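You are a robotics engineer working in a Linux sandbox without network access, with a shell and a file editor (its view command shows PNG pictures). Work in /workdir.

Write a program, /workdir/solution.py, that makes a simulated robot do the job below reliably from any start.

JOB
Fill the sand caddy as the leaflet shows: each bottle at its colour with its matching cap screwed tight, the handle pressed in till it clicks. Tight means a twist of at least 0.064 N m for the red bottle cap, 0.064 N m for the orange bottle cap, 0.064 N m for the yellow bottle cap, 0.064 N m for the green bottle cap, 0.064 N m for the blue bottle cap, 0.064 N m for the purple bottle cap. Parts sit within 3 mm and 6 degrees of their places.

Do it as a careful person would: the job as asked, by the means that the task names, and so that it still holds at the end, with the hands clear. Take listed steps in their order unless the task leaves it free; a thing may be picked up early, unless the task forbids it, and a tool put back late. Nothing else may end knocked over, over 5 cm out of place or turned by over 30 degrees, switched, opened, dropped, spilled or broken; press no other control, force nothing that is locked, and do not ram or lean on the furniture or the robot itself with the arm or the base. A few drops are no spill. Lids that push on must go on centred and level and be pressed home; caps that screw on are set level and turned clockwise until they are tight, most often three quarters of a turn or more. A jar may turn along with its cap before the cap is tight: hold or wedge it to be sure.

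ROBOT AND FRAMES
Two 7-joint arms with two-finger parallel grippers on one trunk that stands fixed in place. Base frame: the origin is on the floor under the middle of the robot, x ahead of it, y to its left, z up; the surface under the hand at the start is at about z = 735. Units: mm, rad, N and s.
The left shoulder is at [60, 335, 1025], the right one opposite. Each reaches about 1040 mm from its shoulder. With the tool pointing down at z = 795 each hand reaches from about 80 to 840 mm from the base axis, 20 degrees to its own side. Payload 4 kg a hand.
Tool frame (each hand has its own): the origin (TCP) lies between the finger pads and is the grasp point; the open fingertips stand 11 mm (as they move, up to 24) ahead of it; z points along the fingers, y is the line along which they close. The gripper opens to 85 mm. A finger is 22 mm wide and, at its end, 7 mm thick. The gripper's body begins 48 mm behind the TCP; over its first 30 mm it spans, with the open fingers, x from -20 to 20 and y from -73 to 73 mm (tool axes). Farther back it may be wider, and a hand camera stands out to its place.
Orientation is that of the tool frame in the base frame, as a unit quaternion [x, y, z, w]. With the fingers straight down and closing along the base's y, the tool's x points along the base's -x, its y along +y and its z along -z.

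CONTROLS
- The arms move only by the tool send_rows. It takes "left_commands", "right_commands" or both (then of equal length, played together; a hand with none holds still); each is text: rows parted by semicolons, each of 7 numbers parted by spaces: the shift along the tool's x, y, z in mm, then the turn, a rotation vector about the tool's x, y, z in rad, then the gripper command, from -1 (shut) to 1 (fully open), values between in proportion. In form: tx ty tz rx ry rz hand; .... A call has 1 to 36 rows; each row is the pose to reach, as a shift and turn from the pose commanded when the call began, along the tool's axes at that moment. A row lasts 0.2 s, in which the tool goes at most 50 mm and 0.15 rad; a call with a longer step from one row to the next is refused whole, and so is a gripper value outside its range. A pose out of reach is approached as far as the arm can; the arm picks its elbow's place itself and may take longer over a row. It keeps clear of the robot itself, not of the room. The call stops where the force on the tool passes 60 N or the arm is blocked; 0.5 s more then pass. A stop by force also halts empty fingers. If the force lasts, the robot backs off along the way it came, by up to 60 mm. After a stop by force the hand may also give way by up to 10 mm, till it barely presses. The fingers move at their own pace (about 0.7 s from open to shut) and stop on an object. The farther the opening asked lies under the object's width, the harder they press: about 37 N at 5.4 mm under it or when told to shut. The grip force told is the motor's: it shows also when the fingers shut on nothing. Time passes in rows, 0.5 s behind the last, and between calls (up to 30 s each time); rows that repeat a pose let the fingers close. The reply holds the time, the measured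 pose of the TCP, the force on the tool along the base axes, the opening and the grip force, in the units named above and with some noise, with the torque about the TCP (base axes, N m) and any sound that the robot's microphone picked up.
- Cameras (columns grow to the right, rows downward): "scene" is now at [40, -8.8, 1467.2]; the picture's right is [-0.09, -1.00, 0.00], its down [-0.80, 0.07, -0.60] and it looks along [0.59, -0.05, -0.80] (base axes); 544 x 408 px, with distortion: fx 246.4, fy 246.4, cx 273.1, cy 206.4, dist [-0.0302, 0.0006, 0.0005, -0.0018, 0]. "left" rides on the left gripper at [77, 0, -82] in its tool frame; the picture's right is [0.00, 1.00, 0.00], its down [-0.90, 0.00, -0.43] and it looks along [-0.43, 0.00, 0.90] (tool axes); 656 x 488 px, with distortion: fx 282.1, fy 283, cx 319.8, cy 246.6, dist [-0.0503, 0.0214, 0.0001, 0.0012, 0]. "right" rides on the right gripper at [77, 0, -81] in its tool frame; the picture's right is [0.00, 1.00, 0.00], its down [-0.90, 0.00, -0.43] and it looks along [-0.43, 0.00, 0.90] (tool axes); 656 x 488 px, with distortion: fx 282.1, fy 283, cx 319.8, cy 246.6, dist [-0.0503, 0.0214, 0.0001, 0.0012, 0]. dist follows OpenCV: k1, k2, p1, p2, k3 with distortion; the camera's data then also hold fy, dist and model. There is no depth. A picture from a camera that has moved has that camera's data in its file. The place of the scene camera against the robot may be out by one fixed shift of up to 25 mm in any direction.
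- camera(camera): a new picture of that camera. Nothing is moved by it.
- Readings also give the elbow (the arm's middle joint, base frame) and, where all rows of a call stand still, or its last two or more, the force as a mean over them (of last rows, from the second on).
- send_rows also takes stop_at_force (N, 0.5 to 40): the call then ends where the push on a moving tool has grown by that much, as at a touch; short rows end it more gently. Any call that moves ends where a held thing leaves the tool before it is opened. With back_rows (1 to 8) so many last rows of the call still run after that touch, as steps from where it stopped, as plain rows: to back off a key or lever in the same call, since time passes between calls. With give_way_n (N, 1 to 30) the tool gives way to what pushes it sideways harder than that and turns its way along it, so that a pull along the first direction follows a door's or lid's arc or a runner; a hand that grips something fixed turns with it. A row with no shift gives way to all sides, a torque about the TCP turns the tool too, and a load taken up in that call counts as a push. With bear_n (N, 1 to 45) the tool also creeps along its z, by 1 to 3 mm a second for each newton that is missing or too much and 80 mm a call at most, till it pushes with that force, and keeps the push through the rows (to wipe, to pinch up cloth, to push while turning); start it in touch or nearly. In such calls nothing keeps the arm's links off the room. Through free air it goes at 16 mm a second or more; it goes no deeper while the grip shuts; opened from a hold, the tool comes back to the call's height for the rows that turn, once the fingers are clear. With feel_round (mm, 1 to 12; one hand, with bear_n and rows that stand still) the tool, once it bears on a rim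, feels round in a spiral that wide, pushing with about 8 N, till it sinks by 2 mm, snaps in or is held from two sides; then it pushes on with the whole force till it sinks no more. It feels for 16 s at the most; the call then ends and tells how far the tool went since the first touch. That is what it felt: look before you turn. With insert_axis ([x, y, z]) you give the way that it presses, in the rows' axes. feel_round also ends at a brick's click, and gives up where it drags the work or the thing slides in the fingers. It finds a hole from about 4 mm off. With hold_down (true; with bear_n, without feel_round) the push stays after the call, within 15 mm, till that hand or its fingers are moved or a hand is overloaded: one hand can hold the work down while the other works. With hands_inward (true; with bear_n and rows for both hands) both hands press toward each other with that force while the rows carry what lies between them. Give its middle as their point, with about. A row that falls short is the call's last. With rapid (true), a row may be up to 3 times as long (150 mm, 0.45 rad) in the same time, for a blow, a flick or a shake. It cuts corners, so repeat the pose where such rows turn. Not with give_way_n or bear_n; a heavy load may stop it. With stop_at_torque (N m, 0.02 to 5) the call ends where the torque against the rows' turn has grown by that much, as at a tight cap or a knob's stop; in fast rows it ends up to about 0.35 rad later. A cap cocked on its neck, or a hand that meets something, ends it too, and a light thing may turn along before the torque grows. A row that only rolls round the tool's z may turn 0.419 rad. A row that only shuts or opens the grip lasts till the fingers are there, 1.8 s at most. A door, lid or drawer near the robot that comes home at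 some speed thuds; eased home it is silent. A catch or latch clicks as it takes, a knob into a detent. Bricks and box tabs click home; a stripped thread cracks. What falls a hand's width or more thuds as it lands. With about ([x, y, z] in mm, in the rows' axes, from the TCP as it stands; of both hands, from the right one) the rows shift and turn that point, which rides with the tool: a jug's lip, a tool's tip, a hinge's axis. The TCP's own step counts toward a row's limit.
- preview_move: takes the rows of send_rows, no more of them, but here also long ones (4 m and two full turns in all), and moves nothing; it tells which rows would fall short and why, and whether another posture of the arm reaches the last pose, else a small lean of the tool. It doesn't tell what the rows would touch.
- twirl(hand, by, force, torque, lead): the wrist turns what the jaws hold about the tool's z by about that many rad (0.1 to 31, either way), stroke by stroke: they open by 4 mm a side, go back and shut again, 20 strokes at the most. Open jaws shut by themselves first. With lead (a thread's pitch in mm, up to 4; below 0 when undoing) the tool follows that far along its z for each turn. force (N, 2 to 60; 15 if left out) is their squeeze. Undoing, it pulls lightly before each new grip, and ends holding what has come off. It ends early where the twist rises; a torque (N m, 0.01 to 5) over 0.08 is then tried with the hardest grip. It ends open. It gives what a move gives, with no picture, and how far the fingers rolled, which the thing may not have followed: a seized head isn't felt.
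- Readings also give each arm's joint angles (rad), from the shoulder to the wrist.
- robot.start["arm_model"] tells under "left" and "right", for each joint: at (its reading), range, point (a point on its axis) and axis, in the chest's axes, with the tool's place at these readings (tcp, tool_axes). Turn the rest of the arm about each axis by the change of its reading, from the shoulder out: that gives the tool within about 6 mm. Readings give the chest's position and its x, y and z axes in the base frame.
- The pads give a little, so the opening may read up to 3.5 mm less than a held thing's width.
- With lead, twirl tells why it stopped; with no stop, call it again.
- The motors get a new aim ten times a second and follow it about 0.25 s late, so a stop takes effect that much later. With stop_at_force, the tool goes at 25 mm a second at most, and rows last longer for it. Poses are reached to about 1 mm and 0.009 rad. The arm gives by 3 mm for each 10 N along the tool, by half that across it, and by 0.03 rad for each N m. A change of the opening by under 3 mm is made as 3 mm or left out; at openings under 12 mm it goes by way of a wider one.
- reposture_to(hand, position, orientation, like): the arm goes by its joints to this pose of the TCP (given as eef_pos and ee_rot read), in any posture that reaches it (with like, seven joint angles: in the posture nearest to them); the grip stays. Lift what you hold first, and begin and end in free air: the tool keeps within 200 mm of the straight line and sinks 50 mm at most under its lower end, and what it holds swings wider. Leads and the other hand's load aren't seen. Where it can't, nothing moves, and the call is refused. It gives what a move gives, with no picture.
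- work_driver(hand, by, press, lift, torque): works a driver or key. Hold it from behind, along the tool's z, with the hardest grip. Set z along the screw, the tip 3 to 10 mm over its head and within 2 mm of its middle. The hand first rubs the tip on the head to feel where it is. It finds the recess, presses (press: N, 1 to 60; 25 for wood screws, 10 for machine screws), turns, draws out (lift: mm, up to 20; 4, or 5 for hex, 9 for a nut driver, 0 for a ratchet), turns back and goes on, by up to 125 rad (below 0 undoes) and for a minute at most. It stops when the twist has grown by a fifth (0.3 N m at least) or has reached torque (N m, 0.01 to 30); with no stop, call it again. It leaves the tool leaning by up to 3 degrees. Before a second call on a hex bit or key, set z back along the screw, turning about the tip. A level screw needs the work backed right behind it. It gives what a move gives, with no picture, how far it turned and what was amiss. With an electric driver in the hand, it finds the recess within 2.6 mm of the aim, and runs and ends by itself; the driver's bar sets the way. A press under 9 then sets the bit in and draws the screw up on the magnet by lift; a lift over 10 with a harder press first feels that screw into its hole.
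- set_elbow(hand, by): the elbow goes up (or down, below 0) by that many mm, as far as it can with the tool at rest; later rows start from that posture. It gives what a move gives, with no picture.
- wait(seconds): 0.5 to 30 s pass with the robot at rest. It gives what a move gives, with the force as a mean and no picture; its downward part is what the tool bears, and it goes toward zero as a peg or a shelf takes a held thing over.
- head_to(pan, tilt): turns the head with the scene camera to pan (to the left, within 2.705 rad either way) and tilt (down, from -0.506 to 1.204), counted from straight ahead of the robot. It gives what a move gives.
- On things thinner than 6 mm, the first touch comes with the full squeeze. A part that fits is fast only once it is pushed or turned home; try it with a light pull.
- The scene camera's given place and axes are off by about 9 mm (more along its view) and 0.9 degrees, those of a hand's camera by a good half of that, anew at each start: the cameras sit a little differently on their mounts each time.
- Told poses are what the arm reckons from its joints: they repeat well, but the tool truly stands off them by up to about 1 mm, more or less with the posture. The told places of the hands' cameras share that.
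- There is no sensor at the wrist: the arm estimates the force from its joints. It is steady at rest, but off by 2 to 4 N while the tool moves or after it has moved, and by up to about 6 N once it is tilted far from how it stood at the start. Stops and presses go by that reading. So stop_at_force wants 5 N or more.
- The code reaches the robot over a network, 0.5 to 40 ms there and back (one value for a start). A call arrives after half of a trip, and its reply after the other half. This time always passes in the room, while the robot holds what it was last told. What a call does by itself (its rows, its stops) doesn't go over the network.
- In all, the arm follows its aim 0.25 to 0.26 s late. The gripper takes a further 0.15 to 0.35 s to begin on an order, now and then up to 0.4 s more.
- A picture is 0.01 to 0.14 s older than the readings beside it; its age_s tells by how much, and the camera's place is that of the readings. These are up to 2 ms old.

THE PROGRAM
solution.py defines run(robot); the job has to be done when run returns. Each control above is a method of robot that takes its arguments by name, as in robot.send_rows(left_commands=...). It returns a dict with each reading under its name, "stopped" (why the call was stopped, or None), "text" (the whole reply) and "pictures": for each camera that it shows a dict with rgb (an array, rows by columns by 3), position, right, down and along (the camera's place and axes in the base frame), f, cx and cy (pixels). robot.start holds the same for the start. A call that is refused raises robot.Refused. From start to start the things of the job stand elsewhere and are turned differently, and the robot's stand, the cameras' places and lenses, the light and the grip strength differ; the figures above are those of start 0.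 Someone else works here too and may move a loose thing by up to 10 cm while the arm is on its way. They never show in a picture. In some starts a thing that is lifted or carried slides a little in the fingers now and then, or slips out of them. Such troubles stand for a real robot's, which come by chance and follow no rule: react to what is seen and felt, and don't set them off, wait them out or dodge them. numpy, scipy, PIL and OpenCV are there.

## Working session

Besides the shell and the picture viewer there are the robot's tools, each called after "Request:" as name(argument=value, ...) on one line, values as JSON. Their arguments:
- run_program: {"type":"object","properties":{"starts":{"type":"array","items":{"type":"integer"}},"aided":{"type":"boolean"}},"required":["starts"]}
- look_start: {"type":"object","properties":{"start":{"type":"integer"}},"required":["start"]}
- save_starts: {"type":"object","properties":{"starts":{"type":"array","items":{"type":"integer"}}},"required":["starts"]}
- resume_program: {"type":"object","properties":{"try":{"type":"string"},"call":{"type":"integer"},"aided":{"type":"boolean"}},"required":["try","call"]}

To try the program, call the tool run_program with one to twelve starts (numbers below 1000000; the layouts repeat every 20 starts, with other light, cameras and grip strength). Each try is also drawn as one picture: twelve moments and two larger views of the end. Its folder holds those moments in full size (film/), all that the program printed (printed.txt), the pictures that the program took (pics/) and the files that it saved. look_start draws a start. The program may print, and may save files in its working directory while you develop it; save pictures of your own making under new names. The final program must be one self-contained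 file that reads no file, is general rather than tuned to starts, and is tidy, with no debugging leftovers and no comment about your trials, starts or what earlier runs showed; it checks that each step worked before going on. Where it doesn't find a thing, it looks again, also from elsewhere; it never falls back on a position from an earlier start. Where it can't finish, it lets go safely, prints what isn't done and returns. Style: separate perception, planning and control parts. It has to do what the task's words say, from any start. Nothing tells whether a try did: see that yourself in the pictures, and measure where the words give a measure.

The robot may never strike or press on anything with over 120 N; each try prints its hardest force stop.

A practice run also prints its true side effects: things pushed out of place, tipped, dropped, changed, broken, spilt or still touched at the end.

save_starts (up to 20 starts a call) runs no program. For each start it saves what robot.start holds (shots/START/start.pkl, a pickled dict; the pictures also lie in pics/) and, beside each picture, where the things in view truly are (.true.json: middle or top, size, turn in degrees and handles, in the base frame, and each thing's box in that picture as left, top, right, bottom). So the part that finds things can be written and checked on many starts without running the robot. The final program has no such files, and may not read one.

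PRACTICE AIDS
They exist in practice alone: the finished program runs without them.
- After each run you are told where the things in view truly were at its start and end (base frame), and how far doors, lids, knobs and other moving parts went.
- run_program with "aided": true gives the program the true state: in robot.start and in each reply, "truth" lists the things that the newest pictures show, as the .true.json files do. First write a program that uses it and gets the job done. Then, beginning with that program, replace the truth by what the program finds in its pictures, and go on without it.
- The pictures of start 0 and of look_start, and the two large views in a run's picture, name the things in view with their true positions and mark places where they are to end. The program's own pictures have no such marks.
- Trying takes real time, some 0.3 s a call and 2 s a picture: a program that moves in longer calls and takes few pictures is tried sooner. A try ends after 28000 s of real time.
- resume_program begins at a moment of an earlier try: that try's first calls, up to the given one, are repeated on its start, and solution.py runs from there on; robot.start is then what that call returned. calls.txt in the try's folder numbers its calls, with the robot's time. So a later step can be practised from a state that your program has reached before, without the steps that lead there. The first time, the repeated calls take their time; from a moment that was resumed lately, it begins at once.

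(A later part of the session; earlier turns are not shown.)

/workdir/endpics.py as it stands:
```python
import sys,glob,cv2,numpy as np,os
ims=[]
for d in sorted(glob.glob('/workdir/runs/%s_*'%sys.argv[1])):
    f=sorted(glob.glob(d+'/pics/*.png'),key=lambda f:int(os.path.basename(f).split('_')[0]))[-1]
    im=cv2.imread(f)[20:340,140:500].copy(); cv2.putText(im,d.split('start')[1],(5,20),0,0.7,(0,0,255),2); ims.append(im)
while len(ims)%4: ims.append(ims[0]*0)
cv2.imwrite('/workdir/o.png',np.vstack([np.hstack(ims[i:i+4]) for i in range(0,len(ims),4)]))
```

View /workdir/o.png

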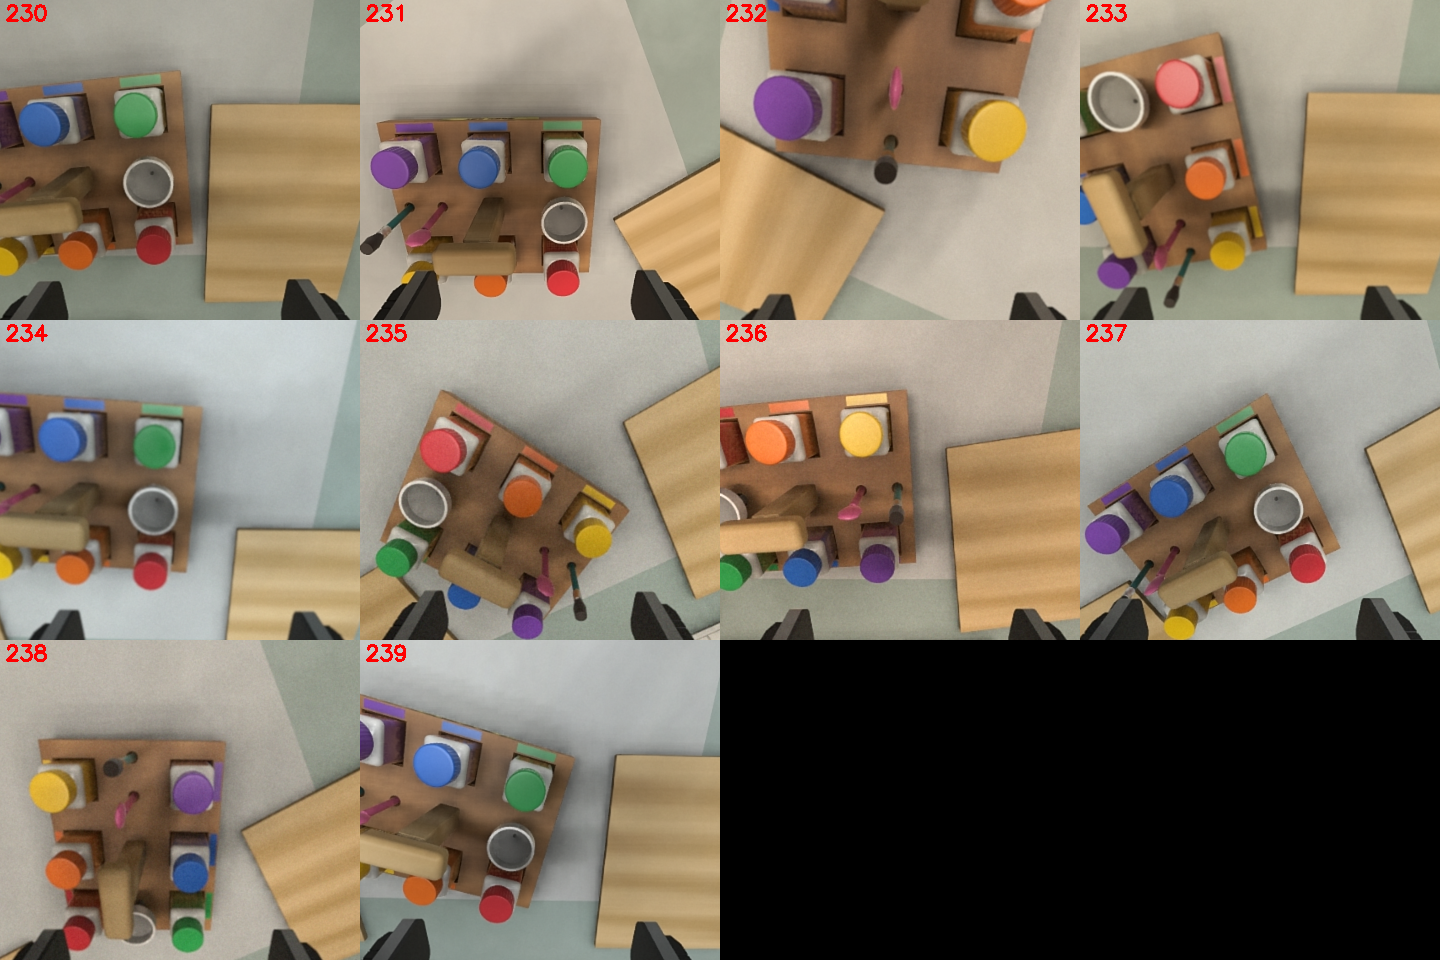

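Request:
run_program(starts=[240,241,242,243,244,245,246,247,248,249])

```text
start 240: the program ran to its end; ended at 1209 s after 468 calls; force stops 0; side effects: none; picture: runs/029_start240/film.png
truly, at the start (base frame, mm): sand caddy middle [532.0, -5.0, 749.0], turned -3.0 degrees; red sand bottle middle [650.0, 264.0, 782.0], turned 33.0 degrees; orange sand bottle middle [517.0, 173.0, 782.0], turned -90.0 degrees; yellow sand bottle middle [572.0, 273.0, 782.0], turned -27.0 degrees; green sand bottle middle [696.0, 188.0, 782.0], turned -5.0 degrees; blue sand bottle middle [504.0, 284.0, 782.0], turned 14.0 degrees; purple sand bottle middle [595.0, 173.0, 782.0], turned -90.0 degrees; white sand funnel middle [641.0, -202.0, 776.0], turned 167.0 degrees; pink sand spoon middle [670.0, -250.0, 797.0], turned -90.0 degrees; teal sand brush middle [670.0, -290.0, 799.0], turned -90.0 degrees; red bottle cap middle [516.0, -247.0, 753.0], turned -86.0 degrees; orange bottle cap middle [581.0, -336.0, 753.0], turned -90.0 degrees; yellow bottle cap middle [536.0, -183.0, 753.0], turned -48.0 degrees; green bottle cap middle [483.0, -192.0, 753.0], turned 83.0 degrees; blue bottle cap middle [515.0, -336.0, 753.0], turned -90.0 degrees; purple bottle cap middle [581.0, -289.0, 753.0], turned 119.0 degrees
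truly, at the end (base frame, mm): sand caddy middle [531.0, -6.0, 749.0], turned -4.0 degrees; red sand bottle middle [469.0, 51.0, 780.0], turned -6.0 degrees; orange sand bottle middle [535.0, 46.0, 780.0], turned -94.0 degrees; yellow sand bottle middle [601.0, 41.0, 780.0], turned -4.0 degrees; green sand bottle middle [461.0, -53.0, 780.0], turned -4.0 degrees; blue sand bottle middle [527.0, -57.0, 780.0], turned -4.0 degrees; purple sand bottle middle [593.0, -63.0, 780.0], turned -94.0 degrees; white sand funnel middle [466.0, 0.0, 773.0], turned -152.0 degrees; pink sand spoon middle [583.0, -10.0, 791.0], turned 175.0 degrees; teal sand brush middle [617.0, -12.0, 793.0], turned -124.0 degrees; red bottle cap middle [469.0, 51.0, 812.0], turned -62.0 degrees; orange bottle cap middle [535.0, 46.0, 812.0], turned 11.0 degrees; yellow bottle cap middle [601.0, 41.0, 812.0], turned -23.0 degrees; green bottle cap middle [461.0, -53.0, 812.0], turned 94.0 degrees; blue bottle cap middle [527.0, -57.0, 812.0], turned -64.0 degrees; purple bottle cap middle [593.0, -63.0, 812.0], turned 131.0 degrees
Trying to put in the green bottle: the green bottle left the left hand.
Trying to put in the handle: the handle left the right hand.
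The caddy is filled.

start 241: the program ran to its end; ended at 1120 s after 428 calls; force stops 0; side effects: none; picture: runs/029_start241/film.png
truly, at the start (base frame, mm): sand caddy middle [715.0, -48.0, 749.0], turned 81.0 degrees; red sand bottle middle [803.0, 206.0, 782.0], turned -5.0 degrees; orange sand bottle middle [604.0, 176.0, 782.0], turned -162.0 degrees; yellow sand bottle middle [695.0, 207.0, 782.0], turned -90.0 degrees; green sand bottle middle [750.0, 102.0, 782.0], turned -2.0 degrees; blue sand bottle middle [621.0, 239.0, 782.0], turned 150.0 degrees; purple sand bottle middle [695.0, 123.0, 782.0], turned -90.0 degrees; white sand funnel middle [745.0, -250.0, 776.0], turned -5.0 degrees; pink sand spoon middle [770.0, -300.0, 797.0], turned -90.0 degrees; teal sand brush middle [770.0, -340.0, 799.0], turned -90.0 degrees; red bottle cap middle [615.0, -320.0, 753.0], turned -90.0 degrees; orange bottle cap middle [684.0, -399.0, 753.0], turned 11.0 degrees; yellow bottle cap middle [681.0, -254.0, 753.0], turned -90.0 degrees; green bottle cap middle [601.0, -254.0, 753.0], turned 135.0 degrees; blue bottle cap middle [615.0, -386.0, 753.0], turned -90.0 degrees; purple bottle cap middle [681.0, -320.0, 753.0], turned -90.0 degrees
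truly, at the end (base frame, mm): sand caddy middle [517.0, -28.0, 749.0], turned 81.0 degrees; red sand bottle middle [455.0, -85.0, 780.0], turned -8.0 degrees; orange sand bottle middle [466.0, -20.0, 780.0], turned 172.0 degrees; yellow sand bottle middle [477.0, 45.0, 780.0], turned -98.0 degrees; green sand bottle middle [558.0, -102.0, 780.0], turned -8.0 degrees; blue sand bottle middle [568.0, -37.0, 780.0], turned 172.0 degrees; purple sand bottle middle [579.0, 28.0, 780.0], turned -100.0 degrees; white sand funnel middle [507.0, -93.0, 773.0], turned 15.0 degrees; pink sand spoon middle [526.0, 23.0, 791.0], turned -99.0 degrees; teal sand brush middle [532.0, 57.0, 793.0], turned -114.0 degrees; red bottle cap middle [455.0, -85.0, 812.0], turned -53.0 degrees; orange bottle cap middle [466.0, -20.0, 812.0], turned 49.0 degrees; yellow bottle cap middle [477.0, 45.0, 812.0], turned -53.0 degrees; green bottle cap middle [558.0, -102.0, 812.0], turned 142.0 degrees; blue bottle cap middle [568.0, -37.0, 812.0], turned -53.0 degrees; purple bottle cap middle [579.0, 28.0, 812.0], turned -55.0 degrees
The caddy is filled.

start 242: the program ran to its end; ended at 1158 s after 451 calls; force stops 0; side effects: none; picture: runs/029_start242/film.png
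truly, at the start (base frame, mm): sand caddy middle [595.0, -27.0, 749.0], turned -81.0 degrees; red sand bottle middle [661.0, 226.0, 782.0], turned 1.0 degrees; orange sand bottle middle [502.0, 134.0, 782.0], turned 94.0 degrees; yellow sand bottle middle [595.0, 257.0, 782.0], turned -90.0 degrees; green sand bottle middle [711.0, 77.0, 752.0], turned 129.0 degrees; blue sand bottle middle [511.0, 292.0, 782.0], turned 81.0 degrees; purple sand bottle middle [566.0, 162.0, 782.0], turned 154.0 degrees; white sand funnel middle [695.0, -190.0, 776.0], turned -70.0 degrees; pink sand spoon middle [670.0, -250.0, 797.0], turned -90.0 degrees; teal sand brush middle [670.0, -290.0, 799.0], turned -90.0 degrees; red bottle cap middle [515.0, -270.0, 753.0], turned -90.0 degrees; orange bottle cap middle [567.0, -320.0, 753.0], turned 65.0 degrees; yellow bottle cap middle [619.0, -201.0, 753.0], turned -19.0 degrees; green bottle cap middle [525.0, -179.0, 753.0], turned 169.0 degrees; blue bottle cap middle [515.0, -336.0, 753.0], turned -90.0 degrees; purple bottle cap middle [609.0, -261.0, 753.0], turned 54.0 degrees
truly, at the end (base frame, mm): sand caddy middle [533.0, -7.0, 749.0], turned -83.0 degrees; red sand bottle middle [576.0, 65.0, 780.0], turned 8.0 degrees; orange sand bottle middle [584.0, -1.0, 780.0], turned 98.0 degrees; yellow sand bottle middle [592.0, -66.0, 780.0], turned -83.0 degrees; green sand bottle middle [473.0, 53.0, 780.0], turned 8.0 degrees; blue sand bottle middle [481.0, -13.0, 780.0], turned 8.0 degrees; purple sand bottle middle [488.0, -79.0, 780.0], turned 97.0 degrees; white sand funnel middle [526.0, 59.0, 773.0], turned -48.0 degrees; pink sand spoon middle [538.0, -58.0, 791.0], turned -85.0 degrees; teal sand brush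 middle [543.0, -92.0, 793.0], turned -2.0 degrees; red bottle cap middle [576.0, 65.0, 812.0], turned -67.0 degrees; orange bottle cap middle [584.0, -1.0, 812.0], turned 103.0 degrees; yellow bottle cap middle [592.0, -66.0, 812.0], turned -12.0 degrees; green bottle cap middle [473.0, 53.0, 812.0], turned -167.0 degrees; blue bottle cap middle [481.0, -13.0, 812.0], turned -52.0 degrees; purple bottle cap middle [488.0, -79.0, 812.0], turned 76.0 degrees
The caddy is filled.

start 243: the program ran to its end; ended at 1184 s after 476 calls; force stops 0; side effects: none; picture: runs/029_start243/film.png
truly, at the start (base frame, mm): sand caddy middle [646.0, -117.0, 749.0], turned 89.0 degrees; red sand bottle middle [791.0, 181.0, 782.0], turned 121.0 degrees; orange sand bottle middle [646.0, 82.0, 782.0], turned -83.0 degrees; yellow sand bottle middle [694.0, 178.0, 782.0], turned -87.0 degrees; green sand bottle middle [784.0, 101.0, 782.0], turned -31.0 degrees; blue sand bottle middle [586.0, 158.0, 782.0], turned -60.0 degrees; purple sand bottle middle [694.0, 72.0, 782.0], turned -84.0 degrees; white sand funnel middle [738.0, -300.0, 776.0], turned 72.0 degrees; pink sand spoon middle [770.0, -350.0, 797.0], turned -90.0 degrees; teal sand brush middle [770.0, -390.0, 799.0], turned -90.0 degrees; red bottle cap middle [615.0, -370.0, 753.0], turned -90.0 degrees; orange bottle cap middle [682.0, -419.0, 753.0], turned -93.0 degrees; yellow bottle cap middle [678.0, -282.0, 753.0], turned 89.0 degrees; green bottle cap middle [587.0, -313.0, 753.0], turned -67.0 degrees; blue bottle cap middle [617.0, -424.0, 753.0], turned 138.0 degrees; purple bottle cap middle [681.0, -370.0, 753.0], turned -90.0 degrees
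truly, at the end (base frame, mm): sand caddy middle [487.0, -78.0, 749.0], turned 71.0 degrees; red sand bottle middle [416.0, -124.0, 780.0], turned 71.0 degrees; orange sand bottle middle [438.0, -61.0, 780.0], turned -110.0 degrees; yellow sand bottle middle [460.0, 1.0, 780.0], turned -108.0 degrees; green sand bottle middle [514.0, -158.0, 780.0], turned -19.0 degrees; blue sand bottle middle [536.0, -96.0, 780.0], turned -19.0 degrees; purple sand bottle middle [557.0, -33.0, 780.0], turned -109.0 degrees; white sand funnel middle [466.0, -140.0, 773.0], turned 83.0 degrees; pink sand spoon middle [503.0, -29.0, 791.0], turned 76.0 degrees; teal sand brush middle [516.0, 3.0, 793.0], turned 40.0 degrees; red bottle cap middle [416.0, -124.0, 812.0], turned -19.0 degrees; orange bottle cap middle [438.0, -61.0, 812.0], turned 6.0 degrees; yellow bottle cap middle [460.0, 1.0, 812.0], turned 131.0 degrees; green bottle cap middle [514.0, -158.0, 812.0], turned -41.0 degrees; blue bottle cap middle [536.0, -96.0, 812.0], turned 179.0 degrees; purple bottle cap middle [557.0, -33.0, 812.0], turned -64.0 degrees
The caddy is filled.

start 244: the program ran to its end; ended at 1041 s after 397 calls; force stops 0; side effects: none; picture: runs/029_start244/film.png
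truly, at the start (base frame, mm): sand caddy middle [552.0, -18.0, 749.0], turned -116.0 degrees; red sand bottle middle [687.0, 243.0, 782.0], turned -42.0 degrees; orange sand bottle middle [486.0, 198.0, 782.0], turned 127.0 degrees; yellow sand bottle middle [609.0, 261.0, 782.0], turned -108.0 degrees; green sand bottle middle [657.0, 176.0, 782.0], turned -90.0 degrees; blue sand bottle middle [491.0, 295.0, 782.0], turned 88.0 degrees; purple sand bottle middle [583.0, 151.0, 782.0], turned -14.0 degrees; white sand funnel middle [670.0, -196.0, 779.0], turned -90.0 degrees; pink sand spoon middle [670.0, -251.0, 797.0], turned -90.0 degrees; teal sand brush middle [670.0, -291.0, 799.0], turned -90.0 degrees; red bottle cap middle [515.0, -271.0, 753.0], turned -90.0 degrees; orange bottle cap middle [599.0, -369.0, 753.0], turned 160.0 degrees; yellow bottle cap middle [581.0, -205.0, 753.0], turned -90.0 degrees; green bottle cap middle [485.0, -220.0, 753.0], turned -89.0 degrees; blue bottle cap middle [515.0, -337.0, 753.0], turned -90.0 degrees; purple bottle cap middle [569.0, -298.0, 753.0], turned 79.0 degrees
truly, at the end (base frame, mm): sand caddy middle [552.0, -18.0, 749.0], turned -116.0 degrees; red sand bottle middle [627.0, 19.0, 780.0], turned -25.0 degrees; orange sand bottle middle [599.0, -41.0, 780.0], turned 154.0 degrees; yellow sand bottle middle [569.0, -100.0, 780.0], turned -115.0 degrees; green sand bottle middle [533.0, 65.0, 780.0], turned -117.0 degrees; blue sand bottle middle [505.0, 5.0, 780.0], turned 65.0 degrees; purple sand bottle middle [477.0, -54.0, 780.0], turned -25.0 degrees; white sand funnel middle [582.0, 42.0, 773.0], turned -101.0 degrees; pink sand spoon middle [529.0, -65.0, 791.0], turned -118.0 degrees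; teal sand brush middle [515.0, -95.0, 793.0], turned -147.0 degrees; red bottle cap middle [627.0, 19.0, 812.0], turned -56.0 degrees; orange bottle cap middle [599.0, -41.0, 812.0], turned -136.0 degrees; yellow bottle cap middle [569.0, -100.0, 812.0], turned -86.0 degrees; green bottle cap middle [533.0, 65.0, 812.0], turned -72.0 degrees; blue bottle cap middle [505.0, 5.0, 812.0], turned -55.0 degrees; purple bottle cap middle [477.0, -54.0, 812.0], turned 99.0 degrees
The caddy is filled.

start 245: the program ran to its end; ended at 1169 s after 457 calls; force stops 0; side effects: none; picture: runs/029_start245/film.png
truly, at the start (base frame, mm): sand caddy middle [600.0, 31.0, 749.0], turned -99.0 degrees; orange sand bottle middle [551.0, 243.0, 782.0], turned -18.0 degrees; yellow sand bottle middle [652.0, 346.0, 782.0], turned 92.0 degrees; green sand bottle middle [755.0, 248.0, 782.0], turned -171.0 degrees; blue sand bottle middle [577.0, 401.0, 752.0], turned -9.0 degrees; purple sand bottle middle [665.0, 194.0, 782.0], turned 45.0 degrees; white sand funnel middle [720.0, -145.0, 779.0], turned -90.0 degrees; pink sand spoon middle [720.0, -200.0, 797.0], turned -90.0 degrees; teal sand brush middle [720.0, -240.0, 799.0], turned -90.0 degrees; red bottle cap middle [565.0, -220.0, 753.0], turned -90.0 degrees; orange bottle cap middle [631.0, -286.0, 753.0], turned -90.0 degrees; yellow bottle cap middle [637.0, -136.0, 753.0], turned 13.0 degrees; green bottle cap middle [551.0, -150.0, 753.0], turned 147.0 degrees; blue bottle cap middle [565.0, -286.0, 753.0], turned -90.0 degrees; purple bottle cap middle [667.0, -203.0, 753.0], turned 23.0 degrees; carrying handle middle [720.0, -292.0, 813.0], turned -90.0 degrees
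truly, at the end (base frame, mm): sand caddy middle [519.0, 31.0, 749.0], turned -99.0 degrees; red sand bottle middle [581.0, 88.0, 780.0], turned 171.0 degrees; orange sand bottle middle [570.0, 22.0, 780.0], turned -9.0 degrees; yellow sand bottle middle [560.0, -43.0, 780.0], turned 82.0 degrees; green sand bottle middle [478.0, 103.0, 780.0], turned 172.0 degrees; blue sand bottle middle [468.0, 39.0, 780.0], turned -97.0 degrees; purple sand bottle middle [458.0, -26.0, 780.0], turned 82.0 degrees; white sand funnel middle [531.0, 96.0, 773.0], turned -84.0 degrees; pink sand spoon middle [512.0, -20.0, 791.0], turned -100.0 degrees; teal sand brush middle [506.0, -54.0, 793.0], turned -144.0 degrees; red bottle cap middle [581.0, 88.0, 812.0], turned -69.0 degrees; orange bottle cap middle [570.0, 22.0, 812.0], turned -60.0 degrees; yellow bottle cap middle [560.0, -43.0, 812.0], turned 19.0 degrees; green bottle cap middle [478.0, 103.0, 812.0], turned -176.0 degrees; blue bottle cap middle [468.0, 39.0, 812.0], turned -53.0 degrees; purple bottle cap middle [458.0, -26.0, 812.0], turned 45.0 degrees
Trying to put in the orange cap: the fingers missed the orange cap.
The caddy is filled.

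start 246: the program ran to its end; ended at 1140 s after 438 calls; force stops 0; side effects: none; picture: runs/029_start246/film.png
truly, at the start (base frame, mm): sand caddy middle [648.0, 36.0, 749.0], turned -161.0 degrees; red sand bottle middle [716.0, 327.0, 782.0], turned -171.0 degrees; orange sand bottle middle [595.0, 244.0, 782.0], turned 94.0 degrees; yellow sand bottle middle [649.0, 281.0, 782.0], turned 127.0 degrees; green sand bottle middle [751.0, 191.0, 782.0], turned 6.0 degrees; blue sand bottle middle [545.0, 346.0, 782.0], turned -1.0 degrees; purple sand bottle middle [645.0, 223.0, 782.0], turned -90.0 degrees; white sand funnel middle [740.0, -151.0, 776.0], turned 86.0 degrees; pink sand spoon middle [720.0, -200.0, 797.0], turned -90.0 degrees; teal sand brush middle [720.0, -240.0, 799.0], turned -90.0 degrees; red bottle cap middle [549.0, -198.0, 753.0], turned -5.0 degrees; orange bottle cap middle [631.0, -286.0, 753.0], turned -90.0 degrees; yellow bottle cap middle [631.0, -154.0, 753.0], turned -90.0 degrees; green bottle cap middle [565.0, -154.0, 753.0], turned -90.0 degrees; blue bottle cap middle [565.0, -286.0, 753.0], turned -90.0 degrees; purple bottle cap middle [612.0, -196.0, 753.0], turned -179.0 degrees
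truly, at the end (base frame, mm): sand caddy middle [527.0, 16.0, 749.0], turned -161.0 degrees; red sand bottle middle [606.0, -11.0, 780.0], turned 110.0 degrees; orange sand bottle middle [544.0, -33.0, 780.0], turned 20.0 degrees; yellow sand bottle middle [481.0, -55.0, 780.0], turned 110.0 degrees; green sand bottle middle [572.0, 87.0, 780.0], turned 20.0 degrees; blue sand bottle middle [510.0, 65.0, 780.0], turned -72.0 degrees; purple sand bottle middle [447.0, 43.0, 780.0], turned -161.0 degrees; white sand funnel middle [590.0, 38.0, 773.0], turned 151.0 degrees; pink sand spoon middle [478.0, 0.0, 791.0], turned -162.0 degrees; teal sand brush middle [446.0, -11.0, 793.0], turned -126.0 degrees; red bottle cap middle [606.0, -11.0, 812.0], turned -1.0 degrees; orange bottle cap middle [544.0, -33.0, 812.0], turned -85.0 degrees; yellow bottle cap middle [481.0, -55.0, 812.0], turned -85.0 degrees; green bottle cap middle [572.0, 87.0, 813.0], turned -65.0 degrees; blue bottle cap middle [510.0, 65.0, 812.0], turned -42.0 degrees; purple bottle cap middle [447.0, 43.0, 812.0], turned -145.0 degrees
The caddy is filled.

start 247: the program ran to its end; ended at 1091 s after 426 calls; force stops 0; side effects: none; picture: runs/029_start247/film.png
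truly, at the start (base frame, mm): sand caddy middle [576.0, 85.0, 749.0], turned -107.0 degrees; red sand bottle middle [673.0, 357.0, 782.0], turned -90.0 degrees; orange sand bottle middle [495.0, 294.0, 782.0], turned 140.0 degrees; yellow sand bottle middle [620.0, 397.0, 782.0], turned 146.0 degrees; green sand bottle middle [690.0, 249.0, 782.0], turned 79.0 degrees; blue sand bottle middle [492.0, 388.0, 782.0], turned 97.0 degrees; purple sand bottle middle [592.0, 300.0, 782.0], turned 65.0 degrees; white sand funnel middle [694.0, -95.0, 776.0], turned -179.0 degrees; pink sand spoon middle [670.0, -150.0, 797.0], turned -90.0 degrees; teal sand brush middle [670.0, -190.0, 799.0], turned -90.0 degrees; red bottle cap middle [515.0, -170.0, 753.0], turned -90.0 degrees; orange bottle cap middle [600.0, -261.0, 753.0], turned 144.0 degrees; yellow bottle cap middle [569.0, -91.0, 753.0], turned 103.0 degrees; green bottle cap middle [515.0, -104.0, 753.0], turned -90.0 degrees; blue bottle cap middle [515.0, -236.0, 753.0], turned -90.0 degrees; purple bottle cap middle [621.0, -157.0, 753.0], turned -137.0 degrees
truly, at the end (base frame, mm): sand caddy middle [476.0, 66.0, 749.0], turned -107.0 degrees; red sand bottle middle [545.0, 113.0, 780.0], turned -108.0 degrees; orange sand bottle middle [526.0, 50.0, 780.0], turned 163.0 degrees; yellow sand bottle middle [506.0, -13.0, 780.0], turned 163.0 degrees; green sand bottle middle [446.0, 144.0, 780.0], turned 73.0 degrees; blue sand bottle middle [426.0, 81.0, 780.0], turned 75.0 degrees; purple sand bottle middle [407.0, 17.0, 780.0], turned 73.0 degrees; white sand funnel middle [497.0, 129.0, 773.0], turned 178.0 degrees; pink sand spoon middle [461.0, 16.0, 791.0], turned -107.0 degrees; teal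 sand brush middle [451.0, -17.0, 793.0], turned -139.0 degrees; red bottle cap middle [545.0, 113.0, 812.0], turned -62.0 degrees; orange bottle cap middle [526.0, 50.0, 812.0], turned 128.0 degrees; yellow bottle cap middle [506.0, -13.0, 812.0], turned 116.0 degrees; green bottle cap middle [446.0, 144.0, 812.0], turned -62.0 degrees; blue bottle cap middle [426.0, 81.0, 812.0], turned -45.0 degrees; purple bottle cap middle [407.0, 17.0, 812.0], turned -109.0 degrees
The caddy is filled.

start 248: the program ran to its end; ended at 1115 s after 431 calls; force stops 0; side effects: none; picture: runs/029_start248/film.png
truly, at the start (base frame, mm): sand caddy middle [605.0, -33.0, 749.0], turned -4.0 degrees; red sand bottle middle [695.0, 245.0, 782.0], turned 51.0 degrees; orange sand bottle middle [541.0, 183.0, 782.0], turned -118.0 degrees; yellow sand bottle middle [621.0, 260.0, 782.0], turned -176.0 degrees; green sand bottle middle [690.0, 157.0, 782.0], turned 5.0 degrees; blue sand bottle middle [543.0, 259.0, 782.0], turned 73.0 degrees; purple sand bottle middle [621.0, 189.0, 782.0], turned 8.0 degrees; white sand funnel middle [670.0, -195.0, 779.0], turned -90.0 degrees; pink sand spoon middle [670.0, -250.0, 797.0], turned -90.0 degrees; teal sand brush middle [670.0, -290.0, 799.0], turned -90.0 degrees; red bottle cap middle [533.0, -273.0, 753.0], turned -148.0 degrees; orange bottle cap middle [581.0, -336.0, 753.0], turned -90.0 degrees; yellow bottle cap middle [607.0, -207.0, 753.0], turned -23.0 degrees; green bottle cap middle [508.0, -211.0, 753.0], turned 1.0 degrees; blue bottle cap middle [529.0, -360.0, 753.0], turned -66.0 degrees; purple bottle cap middle [581.0, -270.0, 753.0], turned -90.0 degrees
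truly, at the end (base frame, mm): sand caddy middle [526.0, -12.0, 749.0], turned -4.0 degrees; red sand bottle middle [464.0, 44.0, 780.0], turned 87.0 degrees; orange sand bottle middle [530.0, 40.0, 780.0], turned -93.0 degrees; yellow sand bottle middle [595.0, 35.0, 780.0], turned 177.0 degrees; green sand bottle middle [456.0, -60.0, 780.0], turned -4.0 degrees; blue sand bottle middle [522.0, -64.0, 780.0], turned 87.0 degrees; purple sand bottle middle [588.0, -68.0, 780.0], turned -3.0 degrees; white sand funnel middle [461.0, -7.0, 773.0], turned -49.0 degrees; pink sand spoon middle [578.0, -16.0, 791.0], turned 176.0 degrees; teal sand brush middle [612.0, -18.0, 793.0], turned -124.0 degrees; red bottle cap middle [464.0, 44.0, 812.0], turned -105.0 degrees; orange bottle cap middle [530.0, 40.0, 812.0], turned -48.0 degrees; yellow bottle cap middle [595.0, 35.0, 813.0], turned -6.0 degrees; green bottle cap middle [456.0, -60.0, 812.0], turned 28.0 degrees; blue bottle cap middle [522.0, -64.0, 812.0], turned -50.0 degrees; purple bottle cap middle [588.0, -68.0, 812.0], turned -62.0 degrees
The caddy is filled.

start 249: the program ran to its end; ended at 1100 s after 418 calls; force stops 0; side effects: none; picture: runs/029_start249/film.png
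truly, at the start (base frame, mm): sand caddy middle [611.0, 38.0, 749.0], turned -159.0 degrees; red sand bottle middle [670.0, 333.0, 782.0], turned -32.0 degrees; orange sand bottle middle [485.0, 257.0, 782.0], turned 73.0 degrees; yellow sand bottle middle [589.0, 348.0, 782.0], turned 92.0 degrees; green sand bottle middle [669.0, 248.0, 782.0], turned 176.0 degrees; blue sand bottle middle [493.0, 349.0, 782.0], turned -1.0 degrees; purple sand bottle middle [582.0, 231.0, 782.0], turned -95.0 degrees; white sand funnel middle [625.0, -146.0, 776.0], turned -65.0 degrees; pink sand spoon middle [670.0, -200.0, 797.0], turned -90.0 degrees; teal sand brush middle [670.0, -240.0, 799.0], turned -90.0 degrees; red bottle cap middle [515.0, -220.0, 753.0], turned -90.0 degrees; orange bottle cap middle [605.0, -290.0, 753.0], turned -135.0 degrees; yellow bottle cap middle [625.0, -205.0, 753.0], turned -10.0 degrees; green bottle cap middle [515.0, -144.0, 753.0], turned -44.0 degrees; blue bottle cap middle [551.0, -303.0, 753.0], turned -163.0 degrees; purple bottle cap middle [581.0, -220.0, 753.0], turned -90.0 degrees
truly, at the end (base frame, mm): sand caddy middle [532.0, 25.0, 749.0], turned -163.0 degrees; red sand bottle middle [610.0, -5.0, 780.0], turned -72.0 degrees; orange sand bottle middle [547.0, -25.0, 780.0], turned 17.0 degrees; yellow sand bottle middle [484.0, -44.0, 780.0], turned 19.0 degrees; green sand bottle middle [580.0, 93.0, 780.0], turned -163.0 degrees; blue sand bottle middle [517.0, 75.0, 780.0], turned -73.0 degrees; purple sand bottle middle [454.0, 56.0, 780.0], turned -163.0 degrees; white sand funnel middle [595.0, 45.0, 773.0], turned -1.0 degrees; pink sand spoon middle [482.0, 11.0, 791.0], turned -161.0 degrees; teal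 sand brush middle [450.0, 0.0, 793.0], turned -133.0 degrees; red bottle cap middle [610.0, -5.0, 812.0], turned -86.0 degrees; orange bottle cap middle [547.0, -25.0, 812.0], turned -147.0 degrees; yellow bottle cap middle [484.0, -44.0, 812.0], turned -110.0 degrees; green bottle cap middle [580.0, 93.0, 812.0], turned -11.0 degrees; blue bottle cap middle [517.0, 75.0, 812.0], turned -116.0 degrees; purple bottle cap middle [454.0, 56.0, 812.0], turned -56.0 degrees
The caddy is filled.
```

```bash
cd /workdir && cmp solution.py bak/solution_028.py && echo same && python endpics.py 029 && ls -la o.png
```

```text
same
-rw-r--r-- 1 agent agent 1609872 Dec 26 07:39 o.png
```

View /workdir/o.png

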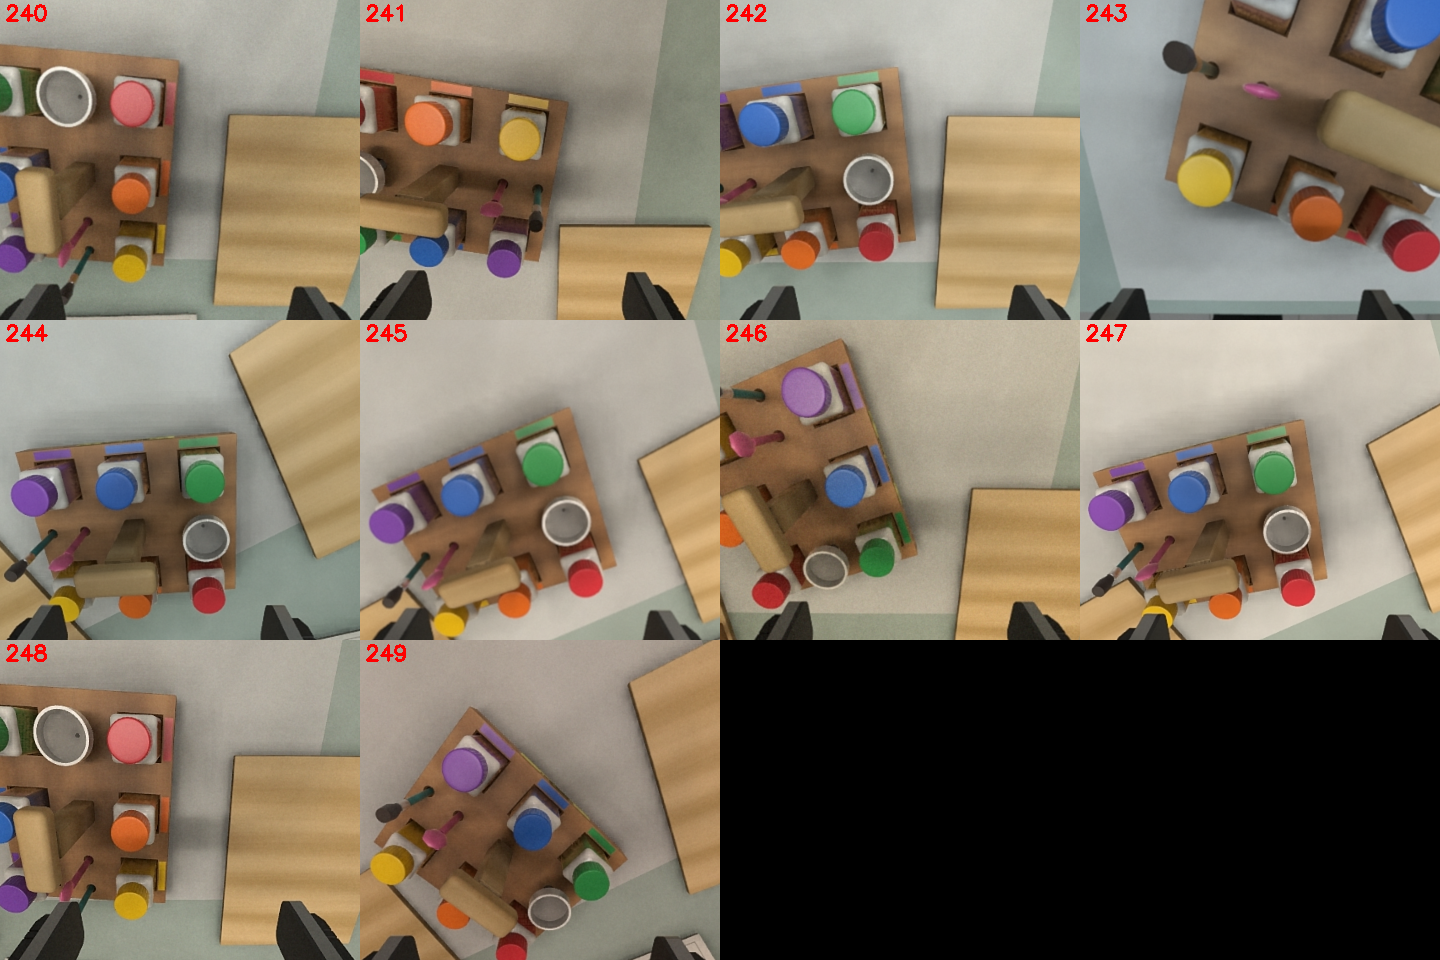

